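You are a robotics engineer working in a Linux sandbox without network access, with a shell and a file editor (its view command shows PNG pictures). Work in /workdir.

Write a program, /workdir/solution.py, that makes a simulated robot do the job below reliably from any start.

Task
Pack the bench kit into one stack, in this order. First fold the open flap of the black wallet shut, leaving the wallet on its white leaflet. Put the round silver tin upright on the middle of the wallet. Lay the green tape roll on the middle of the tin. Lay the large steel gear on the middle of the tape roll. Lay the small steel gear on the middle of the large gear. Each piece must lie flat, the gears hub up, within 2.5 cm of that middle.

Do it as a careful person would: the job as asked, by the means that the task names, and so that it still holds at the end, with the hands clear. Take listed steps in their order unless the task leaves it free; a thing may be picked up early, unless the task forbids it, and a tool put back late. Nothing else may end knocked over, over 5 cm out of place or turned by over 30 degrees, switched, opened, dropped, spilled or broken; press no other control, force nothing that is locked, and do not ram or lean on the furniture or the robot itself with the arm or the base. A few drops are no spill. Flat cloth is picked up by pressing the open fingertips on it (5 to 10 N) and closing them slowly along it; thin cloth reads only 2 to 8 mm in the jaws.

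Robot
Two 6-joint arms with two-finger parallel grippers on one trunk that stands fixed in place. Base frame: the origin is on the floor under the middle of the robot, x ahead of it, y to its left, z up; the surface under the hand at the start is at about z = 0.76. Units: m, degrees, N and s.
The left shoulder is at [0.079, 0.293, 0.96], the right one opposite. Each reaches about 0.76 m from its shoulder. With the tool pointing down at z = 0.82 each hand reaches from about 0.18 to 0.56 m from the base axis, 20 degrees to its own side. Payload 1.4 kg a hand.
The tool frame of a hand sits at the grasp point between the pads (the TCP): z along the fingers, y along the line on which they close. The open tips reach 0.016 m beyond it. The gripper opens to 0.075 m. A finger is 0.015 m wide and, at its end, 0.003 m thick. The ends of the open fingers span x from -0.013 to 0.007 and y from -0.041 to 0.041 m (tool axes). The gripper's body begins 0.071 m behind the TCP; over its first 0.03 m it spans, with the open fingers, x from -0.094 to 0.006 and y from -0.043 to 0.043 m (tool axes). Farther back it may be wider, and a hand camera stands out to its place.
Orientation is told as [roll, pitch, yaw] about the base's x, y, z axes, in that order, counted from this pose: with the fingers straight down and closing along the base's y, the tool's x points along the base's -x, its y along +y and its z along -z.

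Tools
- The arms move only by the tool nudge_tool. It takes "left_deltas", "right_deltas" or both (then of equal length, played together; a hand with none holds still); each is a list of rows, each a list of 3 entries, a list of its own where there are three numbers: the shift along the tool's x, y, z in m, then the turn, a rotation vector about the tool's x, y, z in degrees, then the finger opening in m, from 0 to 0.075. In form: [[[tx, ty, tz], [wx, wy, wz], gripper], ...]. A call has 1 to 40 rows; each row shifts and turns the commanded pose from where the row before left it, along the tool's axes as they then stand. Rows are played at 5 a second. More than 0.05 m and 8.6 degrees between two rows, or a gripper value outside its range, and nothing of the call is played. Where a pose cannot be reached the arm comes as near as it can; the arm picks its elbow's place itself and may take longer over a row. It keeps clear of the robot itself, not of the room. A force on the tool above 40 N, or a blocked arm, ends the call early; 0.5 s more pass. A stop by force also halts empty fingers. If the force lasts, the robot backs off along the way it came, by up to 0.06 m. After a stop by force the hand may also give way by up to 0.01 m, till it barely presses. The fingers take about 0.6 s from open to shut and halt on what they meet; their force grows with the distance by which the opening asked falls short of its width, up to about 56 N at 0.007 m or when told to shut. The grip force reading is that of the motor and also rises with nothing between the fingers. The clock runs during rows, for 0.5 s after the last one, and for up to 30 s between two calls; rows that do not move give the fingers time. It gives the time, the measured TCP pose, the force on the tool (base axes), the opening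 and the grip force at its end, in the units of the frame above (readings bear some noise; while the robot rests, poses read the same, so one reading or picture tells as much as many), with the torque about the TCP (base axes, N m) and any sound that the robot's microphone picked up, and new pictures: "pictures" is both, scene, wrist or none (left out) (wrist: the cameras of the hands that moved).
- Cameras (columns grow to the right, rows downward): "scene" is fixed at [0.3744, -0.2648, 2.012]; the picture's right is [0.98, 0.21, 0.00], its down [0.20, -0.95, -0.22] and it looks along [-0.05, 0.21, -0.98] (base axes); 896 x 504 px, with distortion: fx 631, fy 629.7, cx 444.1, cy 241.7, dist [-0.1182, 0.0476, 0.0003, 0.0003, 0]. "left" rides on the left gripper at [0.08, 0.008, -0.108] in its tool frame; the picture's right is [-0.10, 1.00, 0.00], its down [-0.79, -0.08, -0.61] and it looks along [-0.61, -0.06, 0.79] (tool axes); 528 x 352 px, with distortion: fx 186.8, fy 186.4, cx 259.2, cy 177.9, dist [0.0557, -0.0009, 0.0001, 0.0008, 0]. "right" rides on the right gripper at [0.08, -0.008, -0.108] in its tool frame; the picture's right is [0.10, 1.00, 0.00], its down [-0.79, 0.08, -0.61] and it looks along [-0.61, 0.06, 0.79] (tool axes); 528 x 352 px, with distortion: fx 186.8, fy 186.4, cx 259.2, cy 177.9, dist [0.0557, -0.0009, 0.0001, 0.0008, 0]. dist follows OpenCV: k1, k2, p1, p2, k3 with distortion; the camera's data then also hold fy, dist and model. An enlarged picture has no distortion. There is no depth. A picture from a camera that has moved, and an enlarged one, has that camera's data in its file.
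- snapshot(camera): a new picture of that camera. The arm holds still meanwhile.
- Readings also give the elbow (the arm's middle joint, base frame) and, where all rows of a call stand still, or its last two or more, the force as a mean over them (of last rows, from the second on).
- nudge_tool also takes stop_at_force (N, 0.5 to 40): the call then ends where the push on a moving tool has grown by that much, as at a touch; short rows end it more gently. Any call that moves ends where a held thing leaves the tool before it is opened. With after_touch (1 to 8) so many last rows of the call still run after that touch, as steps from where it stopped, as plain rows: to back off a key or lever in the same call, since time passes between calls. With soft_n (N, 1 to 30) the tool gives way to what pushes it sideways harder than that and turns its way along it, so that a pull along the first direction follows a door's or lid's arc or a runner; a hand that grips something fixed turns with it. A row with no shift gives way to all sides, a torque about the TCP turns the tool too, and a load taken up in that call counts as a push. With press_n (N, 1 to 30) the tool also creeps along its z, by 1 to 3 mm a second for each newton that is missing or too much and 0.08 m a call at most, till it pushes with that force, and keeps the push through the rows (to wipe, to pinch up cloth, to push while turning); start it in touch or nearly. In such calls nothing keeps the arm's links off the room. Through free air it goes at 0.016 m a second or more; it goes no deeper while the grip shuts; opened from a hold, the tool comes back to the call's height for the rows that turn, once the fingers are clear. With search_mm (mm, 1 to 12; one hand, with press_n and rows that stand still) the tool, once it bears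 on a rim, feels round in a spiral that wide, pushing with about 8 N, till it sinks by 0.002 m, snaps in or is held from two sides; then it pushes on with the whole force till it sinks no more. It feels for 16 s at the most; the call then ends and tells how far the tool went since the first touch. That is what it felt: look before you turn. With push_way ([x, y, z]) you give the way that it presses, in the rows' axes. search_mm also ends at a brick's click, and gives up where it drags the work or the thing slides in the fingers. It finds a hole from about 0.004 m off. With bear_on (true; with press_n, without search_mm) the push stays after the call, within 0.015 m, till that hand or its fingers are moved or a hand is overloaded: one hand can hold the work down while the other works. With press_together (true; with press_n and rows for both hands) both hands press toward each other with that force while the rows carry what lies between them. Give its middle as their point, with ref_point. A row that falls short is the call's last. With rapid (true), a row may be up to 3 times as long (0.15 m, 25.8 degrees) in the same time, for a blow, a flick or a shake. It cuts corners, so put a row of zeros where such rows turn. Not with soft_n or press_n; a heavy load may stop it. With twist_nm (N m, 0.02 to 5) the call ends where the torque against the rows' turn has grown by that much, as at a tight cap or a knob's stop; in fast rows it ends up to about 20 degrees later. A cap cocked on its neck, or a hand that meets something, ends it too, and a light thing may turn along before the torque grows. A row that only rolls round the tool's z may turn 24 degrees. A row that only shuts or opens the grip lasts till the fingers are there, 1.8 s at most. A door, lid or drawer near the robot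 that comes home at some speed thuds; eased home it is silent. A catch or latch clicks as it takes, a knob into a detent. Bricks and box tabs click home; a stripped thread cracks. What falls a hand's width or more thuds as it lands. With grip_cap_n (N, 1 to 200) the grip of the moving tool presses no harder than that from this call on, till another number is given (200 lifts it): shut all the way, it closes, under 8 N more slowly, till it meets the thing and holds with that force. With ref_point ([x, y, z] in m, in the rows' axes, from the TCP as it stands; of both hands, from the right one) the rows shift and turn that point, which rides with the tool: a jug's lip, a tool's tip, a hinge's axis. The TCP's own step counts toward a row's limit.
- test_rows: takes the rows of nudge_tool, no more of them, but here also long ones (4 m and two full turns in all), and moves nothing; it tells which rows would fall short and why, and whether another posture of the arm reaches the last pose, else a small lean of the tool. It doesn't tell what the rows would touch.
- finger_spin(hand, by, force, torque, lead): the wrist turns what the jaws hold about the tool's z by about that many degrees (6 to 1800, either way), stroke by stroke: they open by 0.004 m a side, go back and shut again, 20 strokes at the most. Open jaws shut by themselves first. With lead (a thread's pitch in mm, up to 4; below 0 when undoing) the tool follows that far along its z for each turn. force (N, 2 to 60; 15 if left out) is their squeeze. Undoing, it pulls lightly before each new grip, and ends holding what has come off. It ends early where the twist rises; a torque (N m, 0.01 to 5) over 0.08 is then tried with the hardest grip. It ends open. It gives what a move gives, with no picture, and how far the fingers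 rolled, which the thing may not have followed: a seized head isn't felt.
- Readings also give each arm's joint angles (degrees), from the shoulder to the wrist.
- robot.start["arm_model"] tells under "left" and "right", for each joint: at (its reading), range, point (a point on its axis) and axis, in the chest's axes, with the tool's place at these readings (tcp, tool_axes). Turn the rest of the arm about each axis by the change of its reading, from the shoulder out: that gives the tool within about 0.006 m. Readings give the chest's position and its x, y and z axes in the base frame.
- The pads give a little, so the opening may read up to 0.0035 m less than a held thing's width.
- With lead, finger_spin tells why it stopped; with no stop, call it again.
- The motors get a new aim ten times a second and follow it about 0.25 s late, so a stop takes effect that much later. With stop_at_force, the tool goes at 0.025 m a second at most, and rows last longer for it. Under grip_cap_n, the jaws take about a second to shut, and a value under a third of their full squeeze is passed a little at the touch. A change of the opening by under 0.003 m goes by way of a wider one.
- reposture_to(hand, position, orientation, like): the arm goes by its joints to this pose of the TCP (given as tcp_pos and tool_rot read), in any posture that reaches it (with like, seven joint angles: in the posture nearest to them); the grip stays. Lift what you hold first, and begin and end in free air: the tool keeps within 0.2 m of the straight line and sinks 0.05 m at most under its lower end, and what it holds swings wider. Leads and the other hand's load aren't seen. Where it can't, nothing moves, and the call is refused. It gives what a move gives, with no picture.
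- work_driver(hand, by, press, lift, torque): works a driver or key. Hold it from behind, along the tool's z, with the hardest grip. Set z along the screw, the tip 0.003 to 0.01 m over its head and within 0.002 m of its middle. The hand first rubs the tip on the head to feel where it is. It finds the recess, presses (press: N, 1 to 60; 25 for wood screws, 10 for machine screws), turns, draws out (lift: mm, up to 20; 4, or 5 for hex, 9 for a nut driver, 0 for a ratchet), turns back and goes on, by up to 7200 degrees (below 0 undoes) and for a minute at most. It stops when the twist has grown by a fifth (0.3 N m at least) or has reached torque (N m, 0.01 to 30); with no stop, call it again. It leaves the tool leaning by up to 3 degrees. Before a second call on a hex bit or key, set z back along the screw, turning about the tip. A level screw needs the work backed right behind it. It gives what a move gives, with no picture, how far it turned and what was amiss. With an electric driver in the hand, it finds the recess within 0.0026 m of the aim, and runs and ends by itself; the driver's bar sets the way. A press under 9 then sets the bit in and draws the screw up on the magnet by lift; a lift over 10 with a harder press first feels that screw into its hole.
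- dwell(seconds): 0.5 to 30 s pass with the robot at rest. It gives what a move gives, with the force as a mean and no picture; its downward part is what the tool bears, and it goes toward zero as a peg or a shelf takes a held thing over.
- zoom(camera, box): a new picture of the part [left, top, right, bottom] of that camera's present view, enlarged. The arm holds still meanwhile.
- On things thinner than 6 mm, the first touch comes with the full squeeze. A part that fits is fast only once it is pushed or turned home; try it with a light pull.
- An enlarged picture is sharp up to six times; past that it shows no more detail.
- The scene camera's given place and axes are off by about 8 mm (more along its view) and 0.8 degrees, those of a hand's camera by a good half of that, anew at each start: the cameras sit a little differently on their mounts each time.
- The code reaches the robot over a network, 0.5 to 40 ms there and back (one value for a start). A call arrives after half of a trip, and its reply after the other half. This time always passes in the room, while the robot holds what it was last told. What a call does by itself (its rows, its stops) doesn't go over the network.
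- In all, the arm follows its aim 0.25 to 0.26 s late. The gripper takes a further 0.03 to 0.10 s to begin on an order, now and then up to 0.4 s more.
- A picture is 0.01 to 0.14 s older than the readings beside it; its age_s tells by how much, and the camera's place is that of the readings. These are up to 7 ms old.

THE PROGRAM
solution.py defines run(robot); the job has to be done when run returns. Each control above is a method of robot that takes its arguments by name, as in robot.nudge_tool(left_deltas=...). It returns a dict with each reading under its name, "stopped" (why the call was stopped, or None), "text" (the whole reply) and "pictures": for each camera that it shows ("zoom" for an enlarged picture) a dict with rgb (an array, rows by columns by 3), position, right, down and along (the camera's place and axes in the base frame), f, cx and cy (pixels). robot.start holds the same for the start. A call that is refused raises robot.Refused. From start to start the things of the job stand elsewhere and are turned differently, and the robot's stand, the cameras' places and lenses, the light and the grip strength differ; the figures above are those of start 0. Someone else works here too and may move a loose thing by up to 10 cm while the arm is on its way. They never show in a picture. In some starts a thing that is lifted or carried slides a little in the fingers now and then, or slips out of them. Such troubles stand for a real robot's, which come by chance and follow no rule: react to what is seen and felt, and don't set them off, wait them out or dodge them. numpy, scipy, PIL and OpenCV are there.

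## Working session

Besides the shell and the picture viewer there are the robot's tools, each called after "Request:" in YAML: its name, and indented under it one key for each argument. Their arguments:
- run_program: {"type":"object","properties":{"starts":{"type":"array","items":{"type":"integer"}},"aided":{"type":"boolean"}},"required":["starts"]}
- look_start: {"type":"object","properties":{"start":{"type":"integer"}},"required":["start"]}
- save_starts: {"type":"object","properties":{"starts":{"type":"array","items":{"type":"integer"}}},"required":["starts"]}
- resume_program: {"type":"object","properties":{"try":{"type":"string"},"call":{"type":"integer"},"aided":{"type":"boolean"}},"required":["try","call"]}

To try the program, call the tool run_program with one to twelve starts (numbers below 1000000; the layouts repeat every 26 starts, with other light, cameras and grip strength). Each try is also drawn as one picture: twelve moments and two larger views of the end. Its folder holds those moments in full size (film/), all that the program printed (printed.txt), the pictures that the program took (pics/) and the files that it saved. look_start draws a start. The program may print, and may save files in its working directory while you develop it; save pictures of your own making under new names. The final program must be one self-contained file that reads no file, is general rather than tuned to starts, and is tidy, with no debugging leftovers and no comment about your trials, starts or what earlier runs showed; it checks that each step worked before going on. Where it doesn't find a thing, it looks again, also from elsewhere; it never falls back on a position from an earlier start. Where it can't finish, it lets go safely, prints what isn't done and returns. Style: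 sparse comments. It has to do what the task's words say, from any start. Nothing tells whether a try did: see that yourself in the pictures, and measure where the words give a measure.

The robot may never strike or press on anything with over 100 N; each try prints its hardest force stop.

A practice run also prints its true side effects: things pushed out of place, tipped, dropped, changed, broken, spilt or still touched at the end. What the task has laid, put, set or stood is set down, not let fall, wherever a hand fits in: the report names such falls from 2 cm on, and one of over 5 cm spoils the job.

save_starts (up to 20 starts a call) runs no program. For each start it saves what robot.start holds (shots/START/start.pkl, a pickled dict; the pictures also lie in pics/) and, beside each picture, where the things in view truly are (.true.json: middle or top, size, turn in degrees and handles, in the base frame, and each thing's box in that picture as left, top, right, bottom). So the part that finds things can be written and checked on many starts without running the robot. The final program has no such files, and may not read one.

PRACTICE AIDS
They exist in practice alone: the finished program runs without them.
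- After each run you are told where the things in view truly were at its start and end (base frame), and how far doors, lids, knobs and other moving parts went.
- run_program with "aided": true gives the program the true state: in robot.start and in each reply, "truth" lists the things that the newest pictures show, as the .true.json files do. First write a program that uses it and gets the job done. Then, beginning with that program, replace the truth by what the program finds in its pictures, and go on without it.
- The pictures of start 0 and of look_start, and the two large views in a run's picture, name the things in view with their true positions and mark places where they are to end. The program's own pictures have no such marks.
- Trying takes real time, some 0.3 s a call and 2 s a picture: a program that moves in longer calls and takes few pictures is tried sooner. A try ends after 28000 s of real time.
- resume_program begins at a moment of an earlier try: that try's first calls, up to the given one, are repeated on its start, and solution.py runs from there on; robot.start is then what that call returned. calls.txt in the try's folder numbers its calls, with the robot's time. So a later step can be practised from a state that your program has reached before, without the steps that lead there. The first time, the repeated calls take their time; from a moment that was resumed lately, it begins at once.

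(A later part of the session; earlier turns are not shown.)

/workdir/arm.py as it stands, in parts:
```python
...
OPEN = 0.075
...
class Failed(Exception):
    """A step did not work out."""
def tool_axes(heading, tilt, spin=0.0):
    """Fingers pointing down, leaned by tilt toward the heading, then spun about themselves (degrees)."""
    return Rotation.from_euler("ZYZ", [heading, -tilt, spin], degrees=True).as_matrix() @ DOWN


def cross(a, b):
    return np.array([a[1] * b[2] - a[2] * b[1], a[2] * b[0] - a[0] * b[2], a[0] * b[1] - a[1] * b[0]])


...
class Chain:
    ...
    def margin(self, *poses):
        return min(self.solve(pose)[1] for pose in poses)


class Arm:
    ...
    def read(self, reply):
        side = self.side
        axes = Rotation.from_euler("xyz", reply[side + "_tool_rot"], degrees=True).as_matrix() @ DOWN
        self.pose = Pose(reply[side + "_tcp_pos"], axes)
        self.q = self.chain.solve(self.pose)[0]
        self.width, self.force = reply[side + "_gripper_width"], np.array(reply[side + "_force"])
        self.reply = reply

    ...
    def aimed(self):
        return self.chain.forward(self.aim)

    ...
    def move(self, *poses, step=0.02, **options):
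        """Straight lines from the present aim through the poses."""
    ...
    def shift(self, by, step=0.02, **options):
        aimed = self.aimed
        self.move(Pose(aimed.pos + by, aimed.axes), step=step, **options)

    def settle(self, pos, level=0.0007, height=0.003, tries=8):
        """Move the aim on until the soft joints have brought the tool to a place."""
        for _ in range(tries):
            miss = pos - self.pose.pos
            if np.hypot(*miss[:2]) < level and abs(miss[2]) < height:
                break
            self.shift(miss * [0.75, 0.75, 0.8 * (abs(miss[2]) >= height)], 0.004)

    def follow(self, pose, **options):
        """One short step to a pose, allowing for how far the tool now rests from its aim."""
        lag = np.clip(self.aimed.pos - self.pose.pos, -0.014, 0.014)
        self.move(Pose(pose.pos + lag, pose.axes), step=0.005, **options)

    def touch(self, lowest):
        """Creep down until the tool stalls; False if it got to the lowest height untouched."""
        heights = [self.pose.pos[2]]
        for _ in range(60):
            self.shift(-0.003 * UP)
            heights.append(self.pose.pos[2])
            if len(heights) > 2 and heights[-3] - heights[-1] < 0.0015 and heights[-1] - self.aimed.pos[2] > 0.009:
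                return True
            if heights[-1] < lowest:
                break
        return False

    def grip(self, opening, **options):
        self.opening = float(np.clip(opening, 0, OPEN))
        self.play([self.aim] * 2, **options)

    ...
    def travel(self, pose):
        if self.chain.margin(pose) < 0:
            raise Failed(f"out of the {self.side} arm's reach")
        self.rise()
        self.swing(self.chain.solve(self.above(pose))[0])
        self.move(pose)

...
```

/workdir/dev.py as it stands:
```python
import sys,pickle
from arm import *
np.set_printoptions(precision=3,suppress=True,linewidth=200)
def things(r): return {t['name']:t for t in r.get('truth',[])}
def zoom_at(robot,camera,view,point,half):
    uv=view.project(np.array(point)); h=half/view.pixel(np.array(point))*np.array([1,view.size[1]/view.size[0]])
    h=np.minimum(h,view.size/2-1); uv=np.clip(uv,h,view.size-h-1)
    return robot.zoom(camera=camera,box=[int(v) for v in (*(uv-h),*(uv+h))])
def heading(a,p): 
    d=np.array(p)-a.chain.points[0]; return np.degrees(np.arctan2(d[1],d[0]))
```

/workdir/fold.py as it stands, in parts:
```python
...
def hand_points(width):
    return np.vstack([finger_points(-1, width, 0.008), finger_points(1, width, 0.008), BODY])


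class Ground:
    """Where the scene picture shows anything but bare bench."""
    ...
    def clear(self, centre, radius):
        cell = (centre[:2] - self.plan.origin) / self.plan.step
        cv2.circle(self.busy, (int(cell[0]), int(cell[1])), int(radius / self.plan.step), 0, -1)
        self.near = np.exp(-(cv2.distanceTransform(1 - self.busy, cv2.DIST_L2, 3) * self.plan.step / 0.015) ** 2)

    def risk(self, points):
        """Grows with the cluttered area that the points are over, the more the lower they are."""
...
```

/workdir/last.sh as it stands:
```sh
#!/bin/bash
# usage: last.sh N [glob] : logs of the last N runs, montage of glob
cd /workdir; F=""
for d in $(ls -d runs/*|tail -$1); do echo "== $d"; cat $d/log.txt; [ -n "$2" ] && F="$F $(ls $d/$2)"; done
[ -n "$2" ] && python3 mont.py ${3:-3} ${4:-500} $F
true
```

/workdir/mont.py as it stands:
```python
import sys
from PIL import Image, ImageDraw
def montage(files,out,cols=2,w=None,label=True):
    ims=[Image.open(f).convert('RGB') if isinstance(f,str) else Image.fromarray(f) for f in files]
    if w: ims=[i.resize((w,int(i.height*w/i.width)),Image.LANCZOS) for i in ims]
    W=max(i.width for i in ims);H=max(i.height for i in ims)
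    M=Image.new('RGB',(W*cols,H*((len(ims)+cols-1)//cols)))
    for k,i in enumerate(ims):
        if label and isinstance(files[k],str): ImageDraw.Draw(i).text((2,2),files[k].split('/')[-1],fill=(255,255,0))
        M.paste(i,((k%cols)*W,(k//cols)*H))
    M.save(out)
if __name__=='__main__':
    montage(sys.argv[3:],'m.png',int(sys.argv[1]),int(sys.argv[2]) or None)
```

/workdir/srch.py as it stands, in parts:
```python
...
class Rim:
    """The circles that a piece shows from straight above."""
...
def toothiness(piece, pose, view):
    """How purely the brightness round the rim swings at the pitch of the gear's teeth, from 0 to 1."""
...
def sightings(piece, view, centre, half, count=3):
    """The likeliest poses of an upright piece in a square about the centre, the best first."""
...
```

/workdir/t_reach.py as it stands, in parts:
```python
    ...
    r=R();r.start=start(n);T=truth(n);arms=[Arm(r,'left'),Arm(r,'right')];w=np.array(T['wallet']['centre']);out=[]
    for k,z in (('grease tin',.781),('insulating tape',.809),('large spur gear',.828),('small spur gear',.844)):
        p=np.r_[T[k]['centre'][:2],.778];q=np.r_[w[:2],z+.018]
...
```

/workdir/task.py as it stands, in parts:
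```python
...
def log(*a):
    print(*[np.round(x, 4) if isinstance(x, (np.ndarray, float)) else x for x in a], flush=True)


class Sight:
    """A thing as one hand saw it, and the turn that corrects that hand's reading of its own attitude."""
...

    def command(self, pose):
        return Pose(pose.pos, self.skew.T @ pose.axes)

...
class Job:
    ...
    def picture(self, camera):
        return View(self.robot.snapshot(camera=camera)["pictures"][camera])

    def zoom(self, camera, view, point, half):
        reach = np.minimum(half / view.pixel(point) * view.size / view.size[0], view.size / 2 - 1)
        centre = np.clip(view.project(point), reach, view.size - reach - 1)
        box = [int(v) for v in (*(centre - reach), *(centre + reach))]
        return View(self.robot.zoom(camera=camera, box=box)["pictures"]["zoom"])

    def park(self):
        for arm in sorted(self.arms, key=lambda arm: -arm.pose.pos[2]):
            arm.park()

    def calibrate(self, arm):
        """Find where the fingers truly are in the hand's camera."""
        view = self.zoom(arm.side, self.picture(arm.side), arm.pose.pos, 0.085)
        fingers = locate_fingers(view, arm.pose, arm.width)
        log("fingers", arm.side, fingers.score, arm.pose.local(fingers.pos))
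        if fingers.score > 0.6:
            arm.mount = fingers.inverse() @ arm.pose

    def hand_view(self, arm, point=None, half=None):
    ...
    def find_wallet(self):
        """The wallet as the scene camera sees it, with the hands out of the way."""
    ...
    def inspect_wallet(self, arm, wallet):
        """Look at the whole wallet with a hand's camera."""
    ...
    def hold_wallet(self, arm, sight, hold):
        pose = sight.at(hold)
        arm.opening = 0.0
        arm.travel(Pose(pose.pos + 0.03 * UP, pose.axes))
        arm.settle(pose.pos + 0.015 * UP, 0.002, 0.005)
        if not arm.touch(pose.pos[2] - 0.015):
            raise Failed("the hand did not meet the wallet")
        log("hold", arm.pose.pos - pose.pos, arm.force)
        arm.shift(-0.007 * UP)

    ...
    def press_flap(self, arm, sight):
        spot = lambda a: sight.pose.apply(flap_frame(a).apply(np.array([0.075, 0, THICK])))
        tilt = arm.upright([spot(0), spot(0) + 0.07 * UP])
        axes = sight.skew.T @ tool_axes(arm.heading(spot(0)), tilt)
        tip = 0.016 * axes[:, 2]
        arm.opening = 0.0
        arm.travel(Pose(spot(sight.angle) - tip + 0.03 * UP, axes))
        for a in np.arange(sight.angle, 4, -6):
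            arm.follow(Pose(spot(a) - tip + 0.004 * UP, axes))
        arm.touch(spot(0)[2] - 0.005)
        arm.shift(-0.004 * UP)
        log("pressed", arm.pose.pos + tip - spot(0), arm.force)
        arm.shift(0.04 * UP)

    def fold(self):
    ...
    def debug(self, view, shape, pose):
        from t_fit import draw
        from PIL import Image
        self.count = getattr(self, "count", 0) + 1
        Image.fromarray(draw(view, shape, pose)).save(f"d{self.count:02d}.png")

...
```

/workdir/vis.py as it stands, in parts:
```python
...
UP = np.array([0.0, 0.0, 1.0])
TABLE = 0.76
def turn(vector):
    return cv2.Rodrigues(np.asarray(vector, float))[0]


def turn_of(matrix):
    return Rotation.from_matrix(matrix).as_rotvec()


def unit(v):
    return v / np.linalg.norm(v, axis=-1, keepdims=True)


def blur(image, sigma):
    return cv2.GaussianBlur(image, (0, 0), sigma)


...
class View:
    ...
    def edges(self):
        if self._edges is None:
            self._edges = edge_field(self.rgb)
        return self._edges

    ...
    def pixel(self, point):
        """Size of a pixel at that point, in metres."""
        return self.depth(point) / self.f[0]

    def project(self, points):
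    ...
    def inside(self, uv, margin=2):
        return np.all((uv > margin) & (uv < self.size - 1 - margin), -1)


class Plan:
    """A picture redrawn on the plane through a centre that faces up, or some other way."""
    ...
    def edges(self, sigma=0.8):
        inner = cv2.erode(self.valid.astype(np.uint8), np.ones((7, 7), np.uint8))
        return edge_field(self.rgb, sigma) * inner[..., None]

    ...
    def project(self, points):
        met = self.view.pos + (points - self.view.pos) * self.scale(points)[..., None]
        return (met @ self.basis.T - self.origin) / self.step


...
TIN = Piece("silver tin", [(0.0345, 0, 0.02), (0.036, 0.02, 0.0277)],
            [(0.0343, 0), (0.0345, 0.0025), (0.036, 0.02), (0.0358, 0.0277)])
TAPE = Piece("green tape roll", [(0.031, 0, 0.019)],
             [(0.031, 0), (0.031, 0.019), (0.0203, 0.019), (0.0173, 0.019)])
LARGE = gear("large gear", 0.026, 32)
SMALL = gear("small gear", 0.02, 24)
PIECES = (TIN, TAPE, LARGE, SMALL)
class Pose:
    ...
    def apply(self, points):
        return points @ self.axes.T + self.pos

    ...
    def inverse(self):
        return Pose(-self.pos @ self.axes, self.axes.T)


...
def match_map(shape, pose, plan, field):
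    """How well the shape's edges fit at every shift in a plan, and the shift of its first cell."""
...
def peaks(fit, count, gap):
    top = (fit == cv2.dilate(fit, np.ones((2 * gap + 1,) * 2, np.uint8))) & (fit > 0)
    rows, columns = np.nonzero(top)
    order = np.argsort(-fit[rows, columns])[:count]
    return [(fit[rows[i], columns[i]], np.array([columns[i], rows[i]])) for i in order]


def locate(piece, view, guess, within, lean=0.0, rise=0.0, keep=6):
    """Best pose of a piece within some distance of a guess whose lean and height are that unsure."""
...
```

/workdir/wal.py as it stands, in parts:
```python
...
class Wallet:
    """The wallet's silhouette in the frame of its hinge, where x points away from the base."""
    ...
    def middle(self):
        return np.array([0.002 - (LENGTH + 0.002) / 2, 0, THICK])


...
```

```bash
cd /workdir && python3 - <<'E'
s=open('arm.py').read()
a=s.index('    def touch(self');b=s.index('    def grip(self')
s=s[:a]+'''    def lower(self, pos, beyond=0.0):
        """Creep down to a place and that far beyond it; True if something stalls the tool on the way."""
        heights = [self.pose.pos[2]] * 2
        for _ in range(60):
            miss = pos - self.pose.pos
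            if miss[2] - beyond > -0.0005:
                break
            sink = min(beyond - miss[2], 0.003 if miss[2] > -0.012 else 0.006)
            self.shift(np.r_[0.75 * miss[:2] * (miss[2] < -0.002), -max(sink, 0.0012)])
            heights.append(self.pose.pos[2])
            if heights[-3] - heights[-1] < 0.001 and heights[-1] - self.aimed.pos[2] > 0.011:
                return True
        return False

'''+s[b:]
s=s.replace('''def cross(a, b):''','''def moved(pose, by):
    return Pose(pose.pos + by, pose.axes)


def cross(a, b):''')
s=s.replace('''        aimed = self.aimed
        self.move(Pose(aimed.pos + by, aimed.axes), step=step, **options)''','''        self.move(moved(self.aimed, by), step=step, **options)''')
s=s.replace("self.move(Pose(pose.pos + lag, pose.axes), step=0.005, **options)","self.move(moved(pose, lag), step=0.005, **options)")
open('arm.py','w').write(s)
s=open('task.py').read()
s=s.replace("if not arm.touch(pose.pos[2] - 0.015):","if not arm.lower(pose.pos, 0.015):")
s=s.replace("arm.touch(spot(0)[2] - 0.005)","arm.lower(spot(0) - tip, 0.015)")
s=s.replace('''    def command(self, pose):''','''    def expected(self, arm):
        """How the thing should look from where the hand is now."""
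        return Pose(arm.pose.pos + self.skew.T @ (self.pose.pos - arm.pose.pos), self.skew.T @ self.pose.axes)

    def command(self, pose):''')
open('task.py','w').write(s)
E
cat > stack.py <<'E'
from task import *

CORNER = np.array([0.0065, 0, 0.0155])
TIP_GAP = {TIN: 0.008, TAPE: 0.004, LARGE: 0.0012, SMALL: 0.0012}
SURE = {TIN: 0.76, TAPE: 0.7, LARGE: 0.36, SMALL: 0.36}


def righting(a, b):
    """The least turn that takes one direction to another."""
    axis = np.cross(a, b)
    return axis * np.arctan2(np.linalg.norm(axis), a @ b) / max(np.linalg.norm(axis), 1e-9)


def grip_pose(piece, foot, heading, tilt):
    axes = tool_axes(heading, tilt)
    pos = foot - axes @ [-0.002, 0, 0.008 if piece.teeth else 0.002]
    return Pose([*pos[:2], foot[2] + TIP_GAP[piece] - (axes @ CORNER)[2]], axes)


def forward_of(pose):
    return unit(np.cross(pose.axes[:, 1], UP))


def plan_grip(arms, piece, foot, seat, ground):
    """The arm and its poses for taking a piece from its foot to a seat without tipping it."""
    plans, points = [], hand_points(OPEN)
    for arm, tilt in product(arms, range(12, 49, 3)):
        for extra in (0, 2, 4, 6, 9):
            end = grip_pose(piece, seat, arm.heading(seat), tilt + extra)
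            far = arm.chain.margin(end, moved(end, 0.025 * UP))
            for turned in range(-45, 46, 15) if far > 3 else ():
                start = grip_pose(piece, foot, arm.heading(foot) + turned, tilt)
                near = arm.chain.margin(start, moved(start, 0.04 * UP))
                if near > 3:
                    cloud = np.vstack([start.apply(points), start.apply(points) - (piece is TIN) * 0.035 * forward_of(start)])
                    cost = ground.risk(cloud) + 0.2 * tilt + 0.05 * abs(turned) + 3 * extra + 1.5 * max(0, 12 - min(near, far))
                    plans.append((cost, arm, arm.heading(foot) + turned, tilt))
    if not plans:
        raise Failed(f"no hand reaches both the {piece.name} and the stack")
    return min(plans, key=lambda plan: plan[0])[1:]


class Stacker(Job):
    def truth(self, tag, *names):
        T = {t["name"]: t for t in self.robot.snapshot(camera="scene").get("truth", [])}
        log("   TRUE", tag, *[(n, T[n]["centre"]) for n in names if n in T])

    def find(self, piece):
        self.park()
        self.scene = self.picture("scene")
        last = self.places.get(piece)
        centres = [np.array([0.48, y, TABLE]) for y in (-0.09, 0.18, -0.36, 0.45)]
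        best = Pose([0, 0, 0])
        for centre in centres if last is None else [last] + centres:
            tile = self.zoom("scene", self.scene, centre, 0.33)
            centre = tile.pos + tile.axes[:, 2] * (TABLE - tile.pos[2]) / tile.axes[2, 2]
            best = max([best] + sightings(piece, tile, centre, 0.36), key=lambda pose: pose.score)
            if best.score > SURE[piece]:
                self.places[piece] = best.pos
                log("found", piece.name, best.pos, best.score)
                return best.pos
        raise Failed(f"the {piece.name} was not found")

    def see(self, arm, piece, guess, within, lean, rise, view=None):
        view = view or self.hand_view(arm, guess.pos + piece.face * UP, 1.5 * (piece.radius + within) + 0.005)
        seen = locate(piece, view, guess, within, lean, rise)
        sight = Sight(arm, seen, turn(righting(seen.axes[:, 2], UP)) @ seen.axes)
        sight.seen = seen
        log("see", piece.name, seen.score, "off", (seen.pos - guess.pos) * 1e3, "skew", np.degrees(turn_of(sight.skew)))
        self.debug(view, piece, seen)
        return sight

    def pick(self, arm, piece, foot, heading, tilt):
        """Grip a piece and lift it a little; returns its pose in the hand."""
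        arm.opening = OPEN
        grip = grip_pose(piece, foot, heading, tilt)
        back = -forward_of(grip)
        arm.travel(moved(grip, 0.075 * UP + 0.02 * back))
        sight = self.see(arm, piece, Pose(foot), 0.035, 0.05, 0.008)
        if sight.score < 0.55:
            raise Failed(f"the {piece.name} is not where it was seen")
        offset = 0.035 * back + 0.008 * UP if piece is TIN else (piece.height + 0.006) * UP
        grip = sight.command(grip_pose(piece, sight.pose.pos, heading, tilt))
        arm.move(moved(grip, offset + 0.03 * UP), moved(grip, offset + 0.005 * UP))
        arm.lower(grip.pos + offset)
        sight = self.see(arm, piece, sight.expected(arm), 0.008, 0.02, 0.008)
        if sight.score < 0.5:
            raise Failed(f"the {piece.name} is not where it was seen")
        grip = grip_pose(piece, sight.pose.pos, heading, tilt)
        if piece is TIN:
            arm.lower(grip.pos + 0.03 * back)
            for way in (0.024, 0.018, 0.012, 0.006, 0):
                arm.settle(grip.pos + way * back, 0.0008, 0.004, 2)
        else:
            arm.lower(grip.pos)
        log("at grip", (arm.pose.pos - grip.pos) * 1e3, arm.force)
        held = arm.pose.inverse() @ sight.expected(arm)
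        held.pos[1] = 0
        arm.grip(0, grip_cap_n=35)
        log("gripped", arm.width, arm.reply[arm.side + "_gripper_force"])
        self.check_grip(arm, piece)
        arm.shift(0.045 * UP)
        return held

    def check_grip(self, arm, piece):
        if abs(arm.width - 2 * piece.radius + 0.002) > 0.005:
            raise Failed(f"the {piece.name} is not in the fingers")

    def see_held(self, arm, piece, held, view=None):
        self.check_grip(arm, piece)
        sight = self.see(arm, piece, arm.pose @ held, 0.008, 0.05, 0.008, view)
        return arm.pose.inverse() @ sight.seen

    def see_seat(self, arm, piece, held, guess, within):
        """The piece in the hand and the top of the stack, from one picture."""
        below = PIECES[PIECES.index(piece) - 1]
        foot = (arm.pose @ held).pos
        view = self.hand_view(arm, (foot + guess.pos) / 2, 0.065 + within + 0.75 * np.linalg.norm(foot - guess.pos))
        held = self.see_held(arm, piece, held, view)
        view.blocker = piece, arm.pose @ held
        under = guess @ Pose(-below.height * UP)
        sight = self.see(arm, below, under, within, 0.05 if within > 0.01 else 0.02, 0.008, view)
        sight.pose = sight.pose @ Pose(below.height * UP)
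        return held, sight

    def place(self, arm, piece, held, seat, tilt):
        def over(sight, gap, tip=np.eye(3)):
            axes = tip @ arm.pose.axes
            return Pose(sight.pose.pos + gap * UP - sight.skew @ axes @ held.pos, axes)

        end = grip_pose(piece, seat, arm.heading(seat), tilt)
        hover = moved(end, 0.05 * UP - 0.03 * forward_of(end))
        arm.move(Pose([*arm.aimed.pos[:2], hover.pos[2]], arm.aimed.axes), hover)
        if piece is TIN:
            sight = self.wallet_sight
        else:
            held, sight = self.see_seat(arm, piece, held, Pose(seat), 0.03)
        tip = righting((arm.pose @ held).axes[:, 2], sight.skew.T @ UP)
        log("tip", np.degrees(tip))
        pose = over(sight, 0.03, turn(tip))
        arm.move(Pose(pose.pos, turn(tip) @ arm.aimed.axes))
        arm.lower(over(sight, 0.014).pos)
        if piece is not TIN:
            held, sight = self.see_seat(arm, piece, held, sight.expected(arm), 0.008)
        goal = over(sight, 0).pos
        touched = arm.lower(goal, 0.008)
        log("touched", touched, (arm.pose.pos - goal) * 1e3, arm.force)
        arm.shift(0.006 * UP)
        arm.grip(2 * piece.radius + 0.012)
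        log("opened", (arm.pose.pos - goal) * 1e3)
        arm.shift((0.02 * UP if piece is not TIN else 0.012 * UP) - 0.03 * forward_of(end) * (piece is TIN), 0.006)
        arm.move(hover)
        self.see(arm, piece, sight.expected(arm), 0.012, 0.02, 0.008)

    def stack(self):
        self.places = {}
        wallet = self.find_wallet()
        seat = wallet.apply(Wallet(0).middle())
        for piece in PIECES:
            foot = self.find(piece)
            ground = Ground(self.scene)
            ground.clear(foot, piece.radius + 0.012)
            arm, heading, tilt = plan_grip(self.arms, piece, foot, seat, ground)
            log("plan", arm.side, heading - arm.heading(foot), tilt)
            if piece is TIN:
                self.wallet_sight = self.inspect_wallet(arm, wallet)
                self.wallet_sight.pose = self.wallet_sight.pose @ Pose(Wallet(0).middle())
            held = self.pick(arm, piece, foot, heading, tilt)
            held = self.see_held(arm, piece, held)
            self.place(arm, piece, held, seat, tilt)
            self.truth("placed", "wallet", "grease tin", "grease tin lid", "insulating tape", "large spur gear", "small spur gear")
            seat = seat + piece.height * UP
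        self.park()
E
cat > solution.py <<'E'
import sys; sys.path.insert(0,'/workdir')
from stack import *
import traceback
def run(robot):
    sys.stdout=open('log.txt','w');np.set_printoptions(suppress=True,linewidth=200)
    job=Stacker(robot)
    try:
        job.park()
        for a in job.arms: job.calibrate(a)
        job.fold()
        job.stack()
    except Exception: print(traceback.format_exc())
    sys.stdout.close(); sys.stdout=sys.__stdout__
E
python3 -c "
from stack import *
print(forward_of(Pose([0,0,0],tool_axes(0,30))))"
```

```text
[1. 0. 0.]
```

Request:
run_program:
  starts: [0]
  aided: true

```text
start 0: the program ran to its end; ended at 300 s after 258 calls; force stops 0; side effects: none; picture: runs/019_start0/film.png
truly, at the start (base frame, m): wallet flap middle [0.555, 0.08, 0.791], turned to 149.8 degrees (shut 0.0, open 175.0); grease tin middle [0.43, 0.15, 0.773], turned -90.0 degrees; wallet middle [0.545, -0.023, 0.767], turned 85.0 degrees; insulating tape middle [0.321, -0.056, 0.769], turned 116.0 degrees; grease tin lid middle [0.43, 0.15, 0.784], turned -90.0 degrees; large spur gear middle [0.478, -0.168, 0.768], turned -59.0 degrees; small spur gear middle [0.28, 0.112, 0.768], turned -52.0 degrees; tester power key middle [0.564, -0.25, 0.814], slid to -0.0 (shut 0.0, open 0.002); tester run key middle [0.564, -0.281, 0.814], slid to -0.0 (shut 0.0, open 0.002); motor lead middle [0.567, 0.206, 0.766]; five-way motor plug middle [0.562, 0.234, 0.764], turned -13.0 degrees; tester speed dial middle [0.595, -0.26, 0.821], turned to 0.0 degrees (shut 0.0, open 120.0); pinion middle [0.593, 0.171, 0.79], turned to -0.0 degrees (shut 0.0, open 360.0); tester ohm key middle [0.564, -0.312, 0.814], slid to -0.0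 (shut 0.0, open 0.002); parts leaflet middle [0.529, -0.025, 0.762], its own corners [[0.593, -0.113, 0.76], [0.596, -0.102, 0.761], [0.443, -0.077, 0.763], [0.439, -0.087, 0.76]], 52% lying open; hollow-ended pulley middle [0.588, 0.249, 0.79], turned to 0.0 degrees (shut 0.0, open 360.0)
truly, at the end (base frame, m): wallet flap middle [0.547, -0.025, 0.775], turned to -0.0 degrees (shut 0.0, open 175.0); grease tin middle [0.56, -0.018, 0.792], turned -100.0 degrees; wallet middle [0.547, -0.025, 0.765], turned 88.0 degrees; insulating tape middle [0.561, -0.021, 0.817], turned 101.0 degrees; grease tin lid middle [0.56, -0.018, 0.803], turned -100.0 degrees; large spur gear middle [0.563, -0.019, 0.834], turned -47.0 degrees; small spur gear middle [0.28, 0.112, 0.768], turned -52.0 degrees; measuring jug middle [0.39, -0.53, 0.858], turned -90.0 degrees; ultrasonic bath timer knob middle [0.545, -0.524, 0.792], turned to 0.0 degrees (shut 0.0, open 270.0)
truly, parts that move: wallet flap turns from 0 (shut) to 175 (open) degrees: 149.8 at the start, -0 to 149.8 on the way, -0 at the end; tester power key slides from 0 (shut) to 2 (open) mm: -0 at the start, -0 to -0 on the way, -0 at the end; tester run key slides from 0 (shut) to 2 (open) mm: -0 at the start, -0 to -0 on the way, -0 at the end; tester speed dial turns from 0 (shut) to 120 (open) degrees: 0 at the start, 0 to 0 on the way, 0 at the end; pinion turns from 0 (shut) to 360 (open) degrees: -0 at the start, -0 to -0 on the way, -0 at the end; tester ohm key slides from 0 (shut) to 2 (open) mm: -0 at the start, -0 to -0 on the way, -0 at the end; hollow-ended pulley turns from 0 (shut) to 360 (open) degrees: 0 at the start, 0 to 0 on the way, 0 at the end; tester direction knob turns from 0 (shut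) to 60 (open) degrees: 0 at the start, 0 to 0 on the way, 0 at the end
```

```bash
cd /workdir && ./last.sh 1
```

```text
== runs/019_start0
fingers left 0.9855 [ 0.0036 -0.0021 -0.0029]
fingers right 0.9889 [ 0.0028 -0.0057 -0.0025]
scene wallet 0.9926 [0.561  0.0377 0.7713] 156.0 0.8717
wallet left 0.92 [0.5534 0.047  0.7676] 144.0 [ 2.7234 -0.3618  0.8945]
{'side': 'left', 'turned': -30, 'tilt': 62, 'spin': 70, 'across': -0.022, 'slant': np.float64(0.14), 'gap': 50, 'room': 41, 'low': 35, 'risk': 6.5} (15, 28, -45, 0, 33) 60.0
wallet right 0.9319 [0.5562 0.0279 0.7801] 156.0 [-1.5037 -2.6322  0.5467]
hold [ 0.0031  0.0025 -0.0068] [ 0.9 -0.5  5. ]
wallet left 0.6789 [0.55   0.0457 0.7622] 144.0 [-0.2106  0.3554 -3.3086]
   TRUE [0.551, -0.008, 0.765] 90.0 147.6
under [-0.      0.0006  0.0002] [-3.8  0.6  1.8]
   TRUE [0.551, -0.008, 0.765] 90.0 147.9
   TRUE [0.55, -0.01, 0.766] 93.0 65.4
   TRUE [0.551, -0.018, 0.766] 93.0 33.1
scene wallet 0.9969 [0.5588 0.0415 0.771 ] 33.0 0.5616
wallet left 0.974 [0.551  0.0238 0.7609] 39.0 [-3.5374  2.4287  1.4466]
pressed [ 0.008  -0.0043  0.0135] [-0.2 -0.6  5.6]
scene wallet 0.9997 [0.5586 0.0381 0.771 ] 2.0 0.8469
wallet left 0.9736 [0.5565 0.0329 0.7685] 0.0 [-1.2059 -0.669   1.6247]
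scene wallet 0.9998 [0.5586 0.0381 0.771 ] 2.0 0.8545
found silver tin [0.4411 0.1586 0.7609] 0.907
plan left 0.0 30
wallet left 0.9732 [0.5573 0.034  0.7685] 0.0 [-1.2314 -0.6778  1.5895]
see silver tin 0.9157 off [-6.8604 -3.825  -5.1234] skew [-1.2009  0.6536  0.    ]
see silver tin 0.8642 off [ 1.053  -3.3807  0.8452] skew [-2.0068  1.0855  0.    ]
at grip [-0.7138 -0.147   0.543 ] [-2.4  1.3  1. ]
gripped 0.0707 32.4
see silver tin 0.8572 off [1.2362 1.0831 0.2233] skew [-2.2908 -0.4113 -0.    ]
tip [0.2701 0.5585 0.009 ]
touched True [ 6.9009 -4.8229  0.588 ] [ 8.5 -5.7  1.7]
opened [ 4.8009 -5.7229 -1.812 ]
see silver tin 0.8206 off [ 6.5205 -3.5552  2.9606] skew [-1.4189  1.1323 -0.    ]
   TRUE placed ('wallet', [0.543, -0.031, 0.765]) ('grease tin', [0.556, -0.023, 0.792]) ('grease tin lid', [0.556, -0.023, 0.803]) ('insulating tape', [0.321, -0.056, 0.769]) ('large spur gear', [0.478, -0.168, 0.768]) ('small spur gear', [0.28, 0.112, 0.768])
found green tape roll [ 0.3307 -0.0494  0.7648] 0.8845
plan right 0.0 27
see green tape roll 0.9697 off [-11.2214  -2.7528  -3.3204] skew [-1.4365 -0.4538 -0.    ]
see green tape roll 0.9699 off [ 0.1842 -0.4896 -0.1476] skew [-1.4286 -0.5836 -0.    ]
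at grip [-0.3665  0.4658  0.1084] [0.2 0.3 2.2]
gripped 0.0598 32.2
see green tape roll 0.9843 off [0.1053 0.3708 0.546 ] skew [-0.4287 -1.7378 -0.    ]
see green tape roll 0.9091 off [ 0.4239 -0.1378 -0.1569] skew [ 0.0814 -0.4068  0.    ]
see silver tin 0.8425 off [-0.793  -7.0413 -1.3944] skew [-1.9874  0.4401  0.    ]
tip [ 2.0687 -0.8467 -0.0135]
see green tape roll 0.9115 off [-0.1284  0.0379  0.3261] skew [-1.9582  0.2896 -0.    ]
see silver tin 0.8754 off [0.5727 2.1862 2.8429] skew [-2.4312  1.7981 -0.    ]
touched True [ 5.2447  2.353  -0.4302] [4.6 2.1 5.4]
opened [ 1.6447  0.753  -1.3302]
see green tape roll 0.943 off [4.035  2.4454 0.4101] skew [-1.8615  0.0615  0.    ]
   TRUE placed ('wallet', [0.549, -0.027, 0.765]) ('grease tin', [0.561, -0.019, 0.792]) ('grease tin lid', [0.561, -0.019, 0.803]) ('insulating tape', [0.562, -0.022, 0.817]) ('large spur gear', [0.478, -0.168, 0.768]) ('small spur gear', [0.28, 0.112, 0.768])
found large gear [ 0.4899 -0.1638  0.76  ] 0.4819
plan right 0.0 30
see large gear 0.8169 off [-10.6337  -0.8993  -0.0335] skew [-0.9401 -0.0766  0.    ]
see large gear 0.8442 off [ 0.0097 -1.6575  0.1374] skew [-1.104  -0.0676 -0.    ]
at grip [ 0.492  -0.1102  0.2268] [1.  0.7 2. ]
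gripped 0.0503 31.1
see large gear 0.8249 off [0.4376 0.0627 1.0973] skew [-0.4129 -2.4853 -0.    ]
see large gear 0.6451 off [ 0.9431  0.5354 -0.6005] skew [ 0.4158 -1.5995  0.    ]
see green tape roll 0.9146 off [ 4.2597 -3.3357  0.769 ] skew [-1.5777  0.1252 -0.    ]
tip [ 1.9931 -1.7245 -0.0431]
see large gear 0.7758 off [-1.016  -0.4394  0.5717] skew [-1.0744  0.1339 -0.    ]
see green tape roll 0.904 off [ 0.4818 -1.0604  1.418 ] skew [-1.8737 -0.1691 -0.    ]
touched True [ 4.4069  2.5837 -0.7635] [0.  0.6 2.5]
opened [ 4.2069  2.5837 -0.6635]
see large gear 0.8512 off [-0.4908  3.8845 -0.7905] skew [-1.5272 -0.4888 -0.    ]
   TRUE placed ('wallet', [0.547, -0.025, 0.765]) ('grease tin', [0.56, -0.018, 0.792]) ('grease tin lid', [0.56, -0.018, 0.803]) ('insulating tape', [0.561, -0.021, 0.817]) ('large spur gear', [0.563, -0.019, 0.834]) ('small spur gear', [0.28, 0.112, 0.768])
Traceback (most recent call last):
  File "solution.py", line 11, in run
    job.stack()
    ~~~~~~~~~^^
  File "/workdir/stack.py", line 160, in stack
    foot = self.find(piece)
  File "/workdir/stack.py", line 62, in find
    raise Failed(f"the {piece.name} was not found")
arm.Failed: the small gear was not found
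```

```bash
cd /workdir && ls -la --time-style=full-iso runs/019_start0 | head -50; ls runs/019_start0/pics | wc -l; head -30 runs/019_start0/calls.txt; ls -ld --time-style=full-iso runs/01[6-9]*
```

```text
total 10896
drwxr-xr-x  4 agent agent    4096 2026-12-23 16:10:36.467255756 +0000 .
drwxr-xr-x 36 agent agent    4096 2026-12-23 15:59:12.127230744 +0000 ..
-rw-r--r--  1 agent agent    5491 1970-01-01 00:00:00.000000000 +0000 calls.txt
-rw-r--r--  1 agent agent  237436 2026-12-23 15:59:42.939231870 +0000 d01.png
-rw-r--r--  1 agent agent  264101 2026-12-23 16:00:05.175232682 +0000 d02.png
-rw-r--r--  1 agent agent  224572 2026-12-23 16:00:52.231234402 +0000 d03.png
-rw-r--r--  1 agent agent  769284 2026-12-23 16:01:03.995234832 +0000 d04.png
-rw-r--r--  1 agent agent  769674 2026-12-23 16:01:15.051235236 +0000 d05.png
-rw-r--r--  1 agent agent  776064 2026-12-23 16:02:51.639238766 +0000 d06.png
-rw-r--r--  1 agent agent  776559 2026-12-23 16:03:41.027240572 +0000 d07.png
-rw-r--r--  1 agent agent  237115 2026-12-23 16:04:06.703241510 +0000 d08.png
-rw-r--r--  1 agent agent  231869 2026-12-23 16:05:10.171243830 +0000 d09.png
-rw-r--r--  1 agent agent  226694 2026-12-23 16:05:37.139244815 +0000 d10.png
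-rw-r--r--  1 agent agent  219644 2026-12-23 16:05:43.711245056 +0000 d11.png
-rw-r--r--  1 agent agent  210812 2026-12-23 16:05:50.295245296 +0000 d12.png
-rw-r--r--  1 agent agent  226130 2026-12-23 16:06:06.035245872 +0000 d13.png
-rw-r--r--  1 agent agent  228875 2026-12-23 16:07:06.067248066 +0000 d14.png
-rw-r--r--  1 agent agent  231605 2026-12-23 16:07:25.635248781 +0000 d15.png
-rw-r--r--  1 agent agent  221608 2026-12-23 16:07:32.707249039 +0000 d16.png
-rw-r--r--  1 agent agent  230237 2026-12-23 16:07:41.767249370 +0000 d17.png
-rw-r--r--  1 agent agent  294831 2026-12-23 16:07:48.823249628 +0000 d18.png
-rw-r--r--  1 agent agent  295095 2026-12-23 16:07:49.219249643 +0000 d19.png
-rw-r--r--  1 agent agent  275076 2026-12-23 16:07:58.175249970 +0000 d20.png
-rw-r--r--  1 agent agent  274749 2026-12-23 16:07:58.343249976 +0000 d21.png
-rw-r--r--  1 agent agent  286956 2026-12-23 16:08:28.139251065 +0000 d22.png
-rw-r--r--  1 agent agent  234090 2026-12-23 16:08:46.103251722 +0000 d23.png
-rw-r--r--  1 agent agent  222339 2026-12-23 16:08:52.451251954 +0000 d24.png
-rw-r--r--  1 agent agent  233317 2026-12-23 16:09:03.771252368 +0000 d25.png
-rw-r--r--  1 agent agent  303798 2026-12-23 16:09:10.303252606 +0000 d26.png
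-rw-r--r--  1 agent agent  303963 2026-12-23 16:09:10.643252619 +0000 d27.png
-rw-r--r--  1 agent agent  296583 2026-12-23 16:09:21.883253030 +0000 d28.png
-rw-r--r--  1 agent agent  296672 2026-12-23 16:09:22.063253036 +0000 d29.png
-rw-r--r--  1 agent agent  294817 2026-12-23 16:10:00.463254440 +0000 d30.png
drwxr-xr-x  2 agent agent    4096 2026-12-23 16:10:36.439255755 +0000 film
-rw-r--r--  1 agent agent 1361184 1970-01-01 00:00:00.000000000 +0000 film.png
-rw-r--r--  1 agent agent    4786 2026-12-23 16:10:16.895255040 +0000 log.txt
drwxr-xr-x  2 agent agent    4096 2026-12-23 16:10:16.720479480 +0000 pics
-rw-r--r--  1 agent agent       0 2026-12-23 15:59:12.812797852 +0000 printed.txt
-rw-r--r--  1 agent agent     415 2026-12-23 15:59:12.135744432 +0000 solution.py
144
1 4.8 s nudge_tool
2 9.7 s nudge_tool
3 9.7 s snapshot
4 9.7 s zoom
5 9.9 s snapshot
6 9.9 s zoom
7 10.1 s snapshot
8 18.9 s nudge_tool
9 19.6 s nudge_tool
10 19.6 s snapshot
11 29.3 s nudge_tool
12 35.0 s nudge_tool
13 35.8 s nudge_tool
14 35.8 s snapshot
15 38.5 s nudge_tool
16 40.5 s nudge_tool
17 42.0 s nudge_tool
18 42.8 s nudge_tool
19 43.5 s nudge_tool
20 44.2 s nudge_tool
21 44.9 s nudge_tool
22 45.6 s nudge_tool
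23 46.4 s nudge_tool
24 47.1 s nudge_tool
25 47.8 s nudge_tool
26 48.6 s nudge_tool
27 49.3 s nudge_tool
28 54.2 s nudge_tool
29 55.2 s nudge_tool
30 55.2 s snapshot
drwxr-xr-x 4 agent agent 4096 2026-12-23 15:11:27.579126047 +0000 runs/016_start12
drwxr-xr-x 4 agent agent 4096 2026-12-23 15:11:10.935125438 +0000 runs/016_start17
drwxr-xr-x 4 agent agent 4096 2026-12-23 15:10:52.119124751 +0000 runs/016_start24
drwxr-xr-x 4 agent agent 4096 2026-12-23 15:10:55.455124872 +0000 runs/016_start3
drwxr-xr-x 4 agent agent 4096 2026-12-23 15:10:50.843124704 +0000 runs/016_start4
drwxr-xr-x 4 agent agent 4096 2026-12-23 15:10:27.711123858 +0000 runs/016_start6
drwxr-xr-x 4 agent agent 4096 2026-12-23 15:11:07.827125325 +0000 runs/016_start9
drwxr-xr-x 4 agent agent 4096 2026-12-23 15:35:06.463177906 +0000 runs/017_start0
drwxr-xr-x 4 agent agent 4096 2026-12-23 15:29:55.647166546 +0000 runs/017_start17
drwxr-xr-x 4 agent agent 4096 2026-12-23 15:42:39.219194454 +0000 runs/018_start17
drwxr-xr-x 4 agent agent 4096 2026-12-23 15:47:50.099205816 +0000 runs/018_start24
drwxr-xr-x 4 agent agent 4096 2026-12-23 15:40:08.811188956 +0000 runs/018_start3
drwxr-xr-x 4 agent agent 4096 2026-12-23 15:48:30.123207279 +0000 runs/018_start6
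drwxr-xr-x 4 agent agent 4096 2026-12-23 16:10:36.467255756 +0000 runs/019_start0
```

View /workdir/runs/019_start0/film.png

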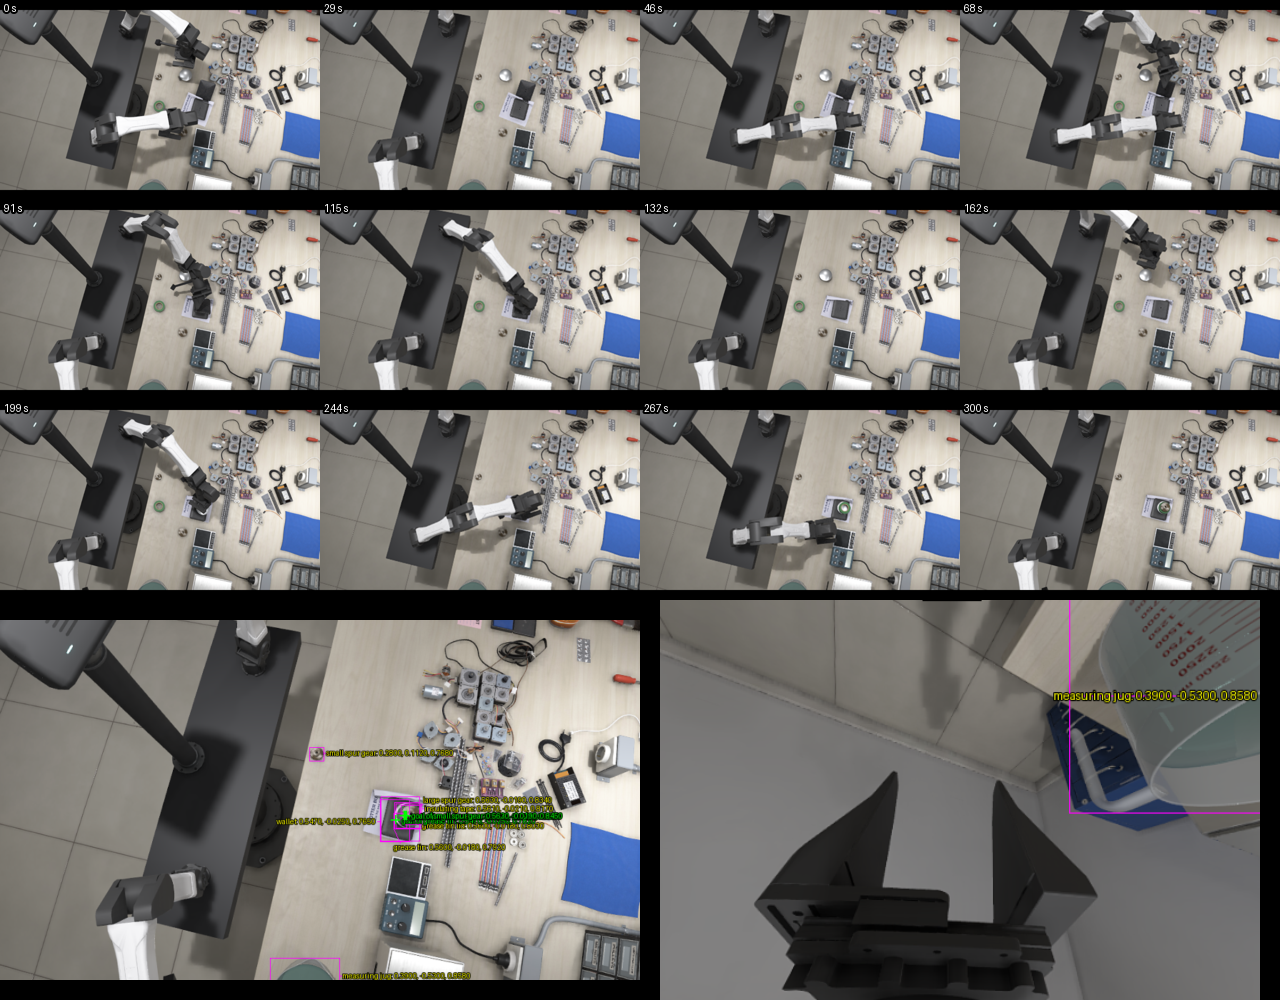

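```bash
cd /workdir; ls runs/019_start0/pics | tail -12; cat >> dev.py <<'E'
import json
from PIL import Image
def load(base):
    p=json.load(open(base+'.json')); p['rgb']=np.array(Image.open(base+'.png').convert('RGB')); return View(p)
E
cat > t_q.py <<'E'
from dev import *
from srch import *
import glob
from mont import montage
ims=[]
for f in sorted(glob.glob('runs/019_start0/pics/*zoom*.png'))[-4:]:
    t=load(f[:-4]);c=t.pos+t.axes[:,2]*(TABLE-t.pos[2])/t.axes[2,2]
    print(f,t.size,t.pixel(c),[(p.pos,round(p.score,2)) for p in sightings(SMALL,t,c,.36)])
    g=np.array([.29,.118,.768]);u=t.project(g)
    if t.inside(u,10):
        plan=Plan(t,g,.04,.0002);ims.append(plan.rgb)
        fit,first=match_map(Rim(SMALL),Pose(c),(pl:=Plan(t,c+SMALL.face*UP,.36,.0013)),blur(pl.edges(1.2),.7))
        for i,(v,cell) in enumerate(peaks(fit,300,4)):
            p=c+[*(first+cell*pl.step),0]
            if np.linalg.norm((p-g)[:2])<.015: print('  rank',i,v,p,toothiness(SMALL,Pose(p),t))
montage(ims,'m.png',3)
E
python3 t_q.py
```

```text
276_scene.json
276_scene.png
279_scene.json
279_scene.png
280_zoom.json
280_zoom.png
281_zoom.json
281_zoom.png
282_zoom.json
282_zoom.png
283_zoom.json
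283_zoom.png
runs/019_start0/pics/280_zoom.png [896 506] 0.0007700403728904414 [(array([ 0.581, -0.009,  0.76 ]), 0.22), (array([0.577, 0.003, 0.76 ]), 0.19), (array([0.5  , 0.013, 0.76 ]), 0.13)]
runs/019_start0/pics/281_zoom.png [896 506] 0.000738779376524683 [(array([0.294, 0.117, 0.76 ]), 0.31), (array([0.673, 0.12 , 0.76 ]), 0.14), (array([0.5  , 0.014, 0.76 ]), 0.11)]
  rank 1 0.41063595 [0.294 0.117 0.76 ] 0.3083427442414552
runs/019_start0/pics/282_zoom.png [896 506] 0.0008235744416951883 [(array([ 0.612, -0.309,  0.76 ]), 0.12), (array([ 0.581, -0.27 ,  0.76 ]), 0.1), (array([ 0.583, -0.278,  0.76 ]), 0.1)]
runs/019_start0/pics/283_zoom.png [896 506] 0.0007247566745411617 [(array([0.661, 0.282, 0.76 ]), 0.11), (array([0.639, 0.257, 0.76 ]), 0.06), (array([0.637, 0.29 , 0.76 ]), 0.06)]
```

View /workdir/m.png

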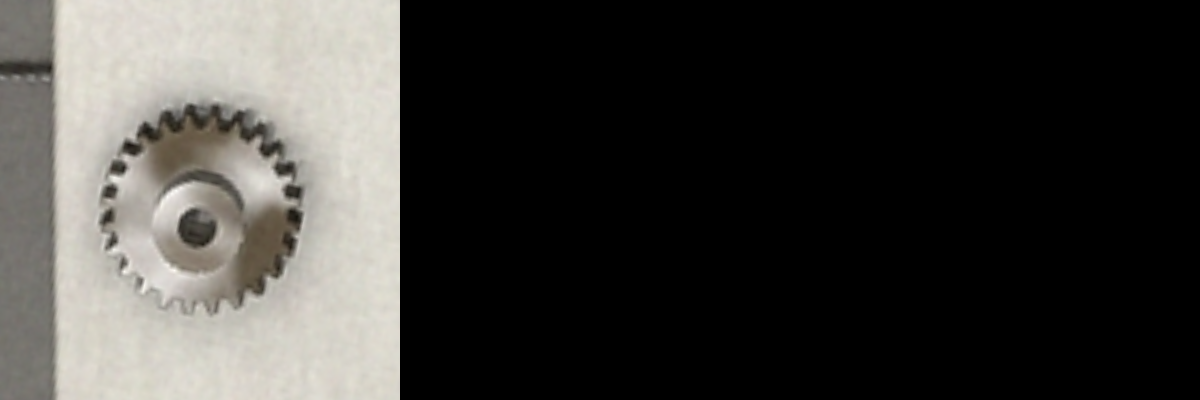

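```bash
cd /workdir && python3 mont.py 3 600 runs/019_start0/d03.png runs/018_start17/d03.png runs/018_start24/d03.png runs/018_start6/d02.png runs/019_start0/d08.png runs/019_start0/d09.png runs/019_start0/d14.png runs/019_start0/d21.png runs/019_start0/d29.png; python3 - <<'E'
from lib0 import *
for n in (0,9,17):
    T=truth(n);print(T['wallet']);print(T['wallet flap'])
E
```

```text
{'name': 'wallet', 'centre': [0.545, -0.023, 0.767], 'size': [0.11, 0.088, 0.009], 'yaw': 85.0, 'tilt': 2, 'foot_top_z': [0.761, 0.774], 'box': [534, 245, 586, 309]}
{'name': 'wallet flap', 'centre': [0.555, 0.08, 0.791], 'moves': 'turns', 'axis': [-1.0, 0.09, 0.0], 'pivot': [0.55, 0.03, 0.77], 'now': 149.8, 'shut_open': [0.0, 175.0], 'box': [547, 195, 605, 256]}
{'name': 'wallet', 'centre': [0.627, -0.075, 0.766], 'size': [0.11, 0.088, 0.009], 'yaw': -71.0, 'tilt': 2, 'foot_top_z': [0.76, 0.772], 'box': [400, 346, 464, 405]}
{'name': 'wallet flap', 'centre': [0.655, -0.16, 0.813], 'moves': 'turns', 'axis': [0.95, 0.32, 0.03], 'pivot': [0.644, -0.127, 0.772], 'now': 125.6, 'shut_open': [0.0, 175.0], 'box': [361, 365, 410, 425]}
{'name': 'wallet', 'centre': [0.601, 0.08, 0.767], 'size': [0.11, 0.088, 0.009], 'yaw': 0.0, 'tilt': 2, 'foot_top_z': [0.761, 0.774], 'box': [479, 337, 566, 429]}
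{'name': 'wallet flap', 'centre': [0.704, 0.08, 0.792], 'moves': 'turns', 'axis': [0.0, 1.0, 0.0], 'pivot': [0.655, 0.08, 0.77], 'now': 149.2, 'shut_open': [0.0, 175.0], 'box': [524, 401, 618, 487]}
```

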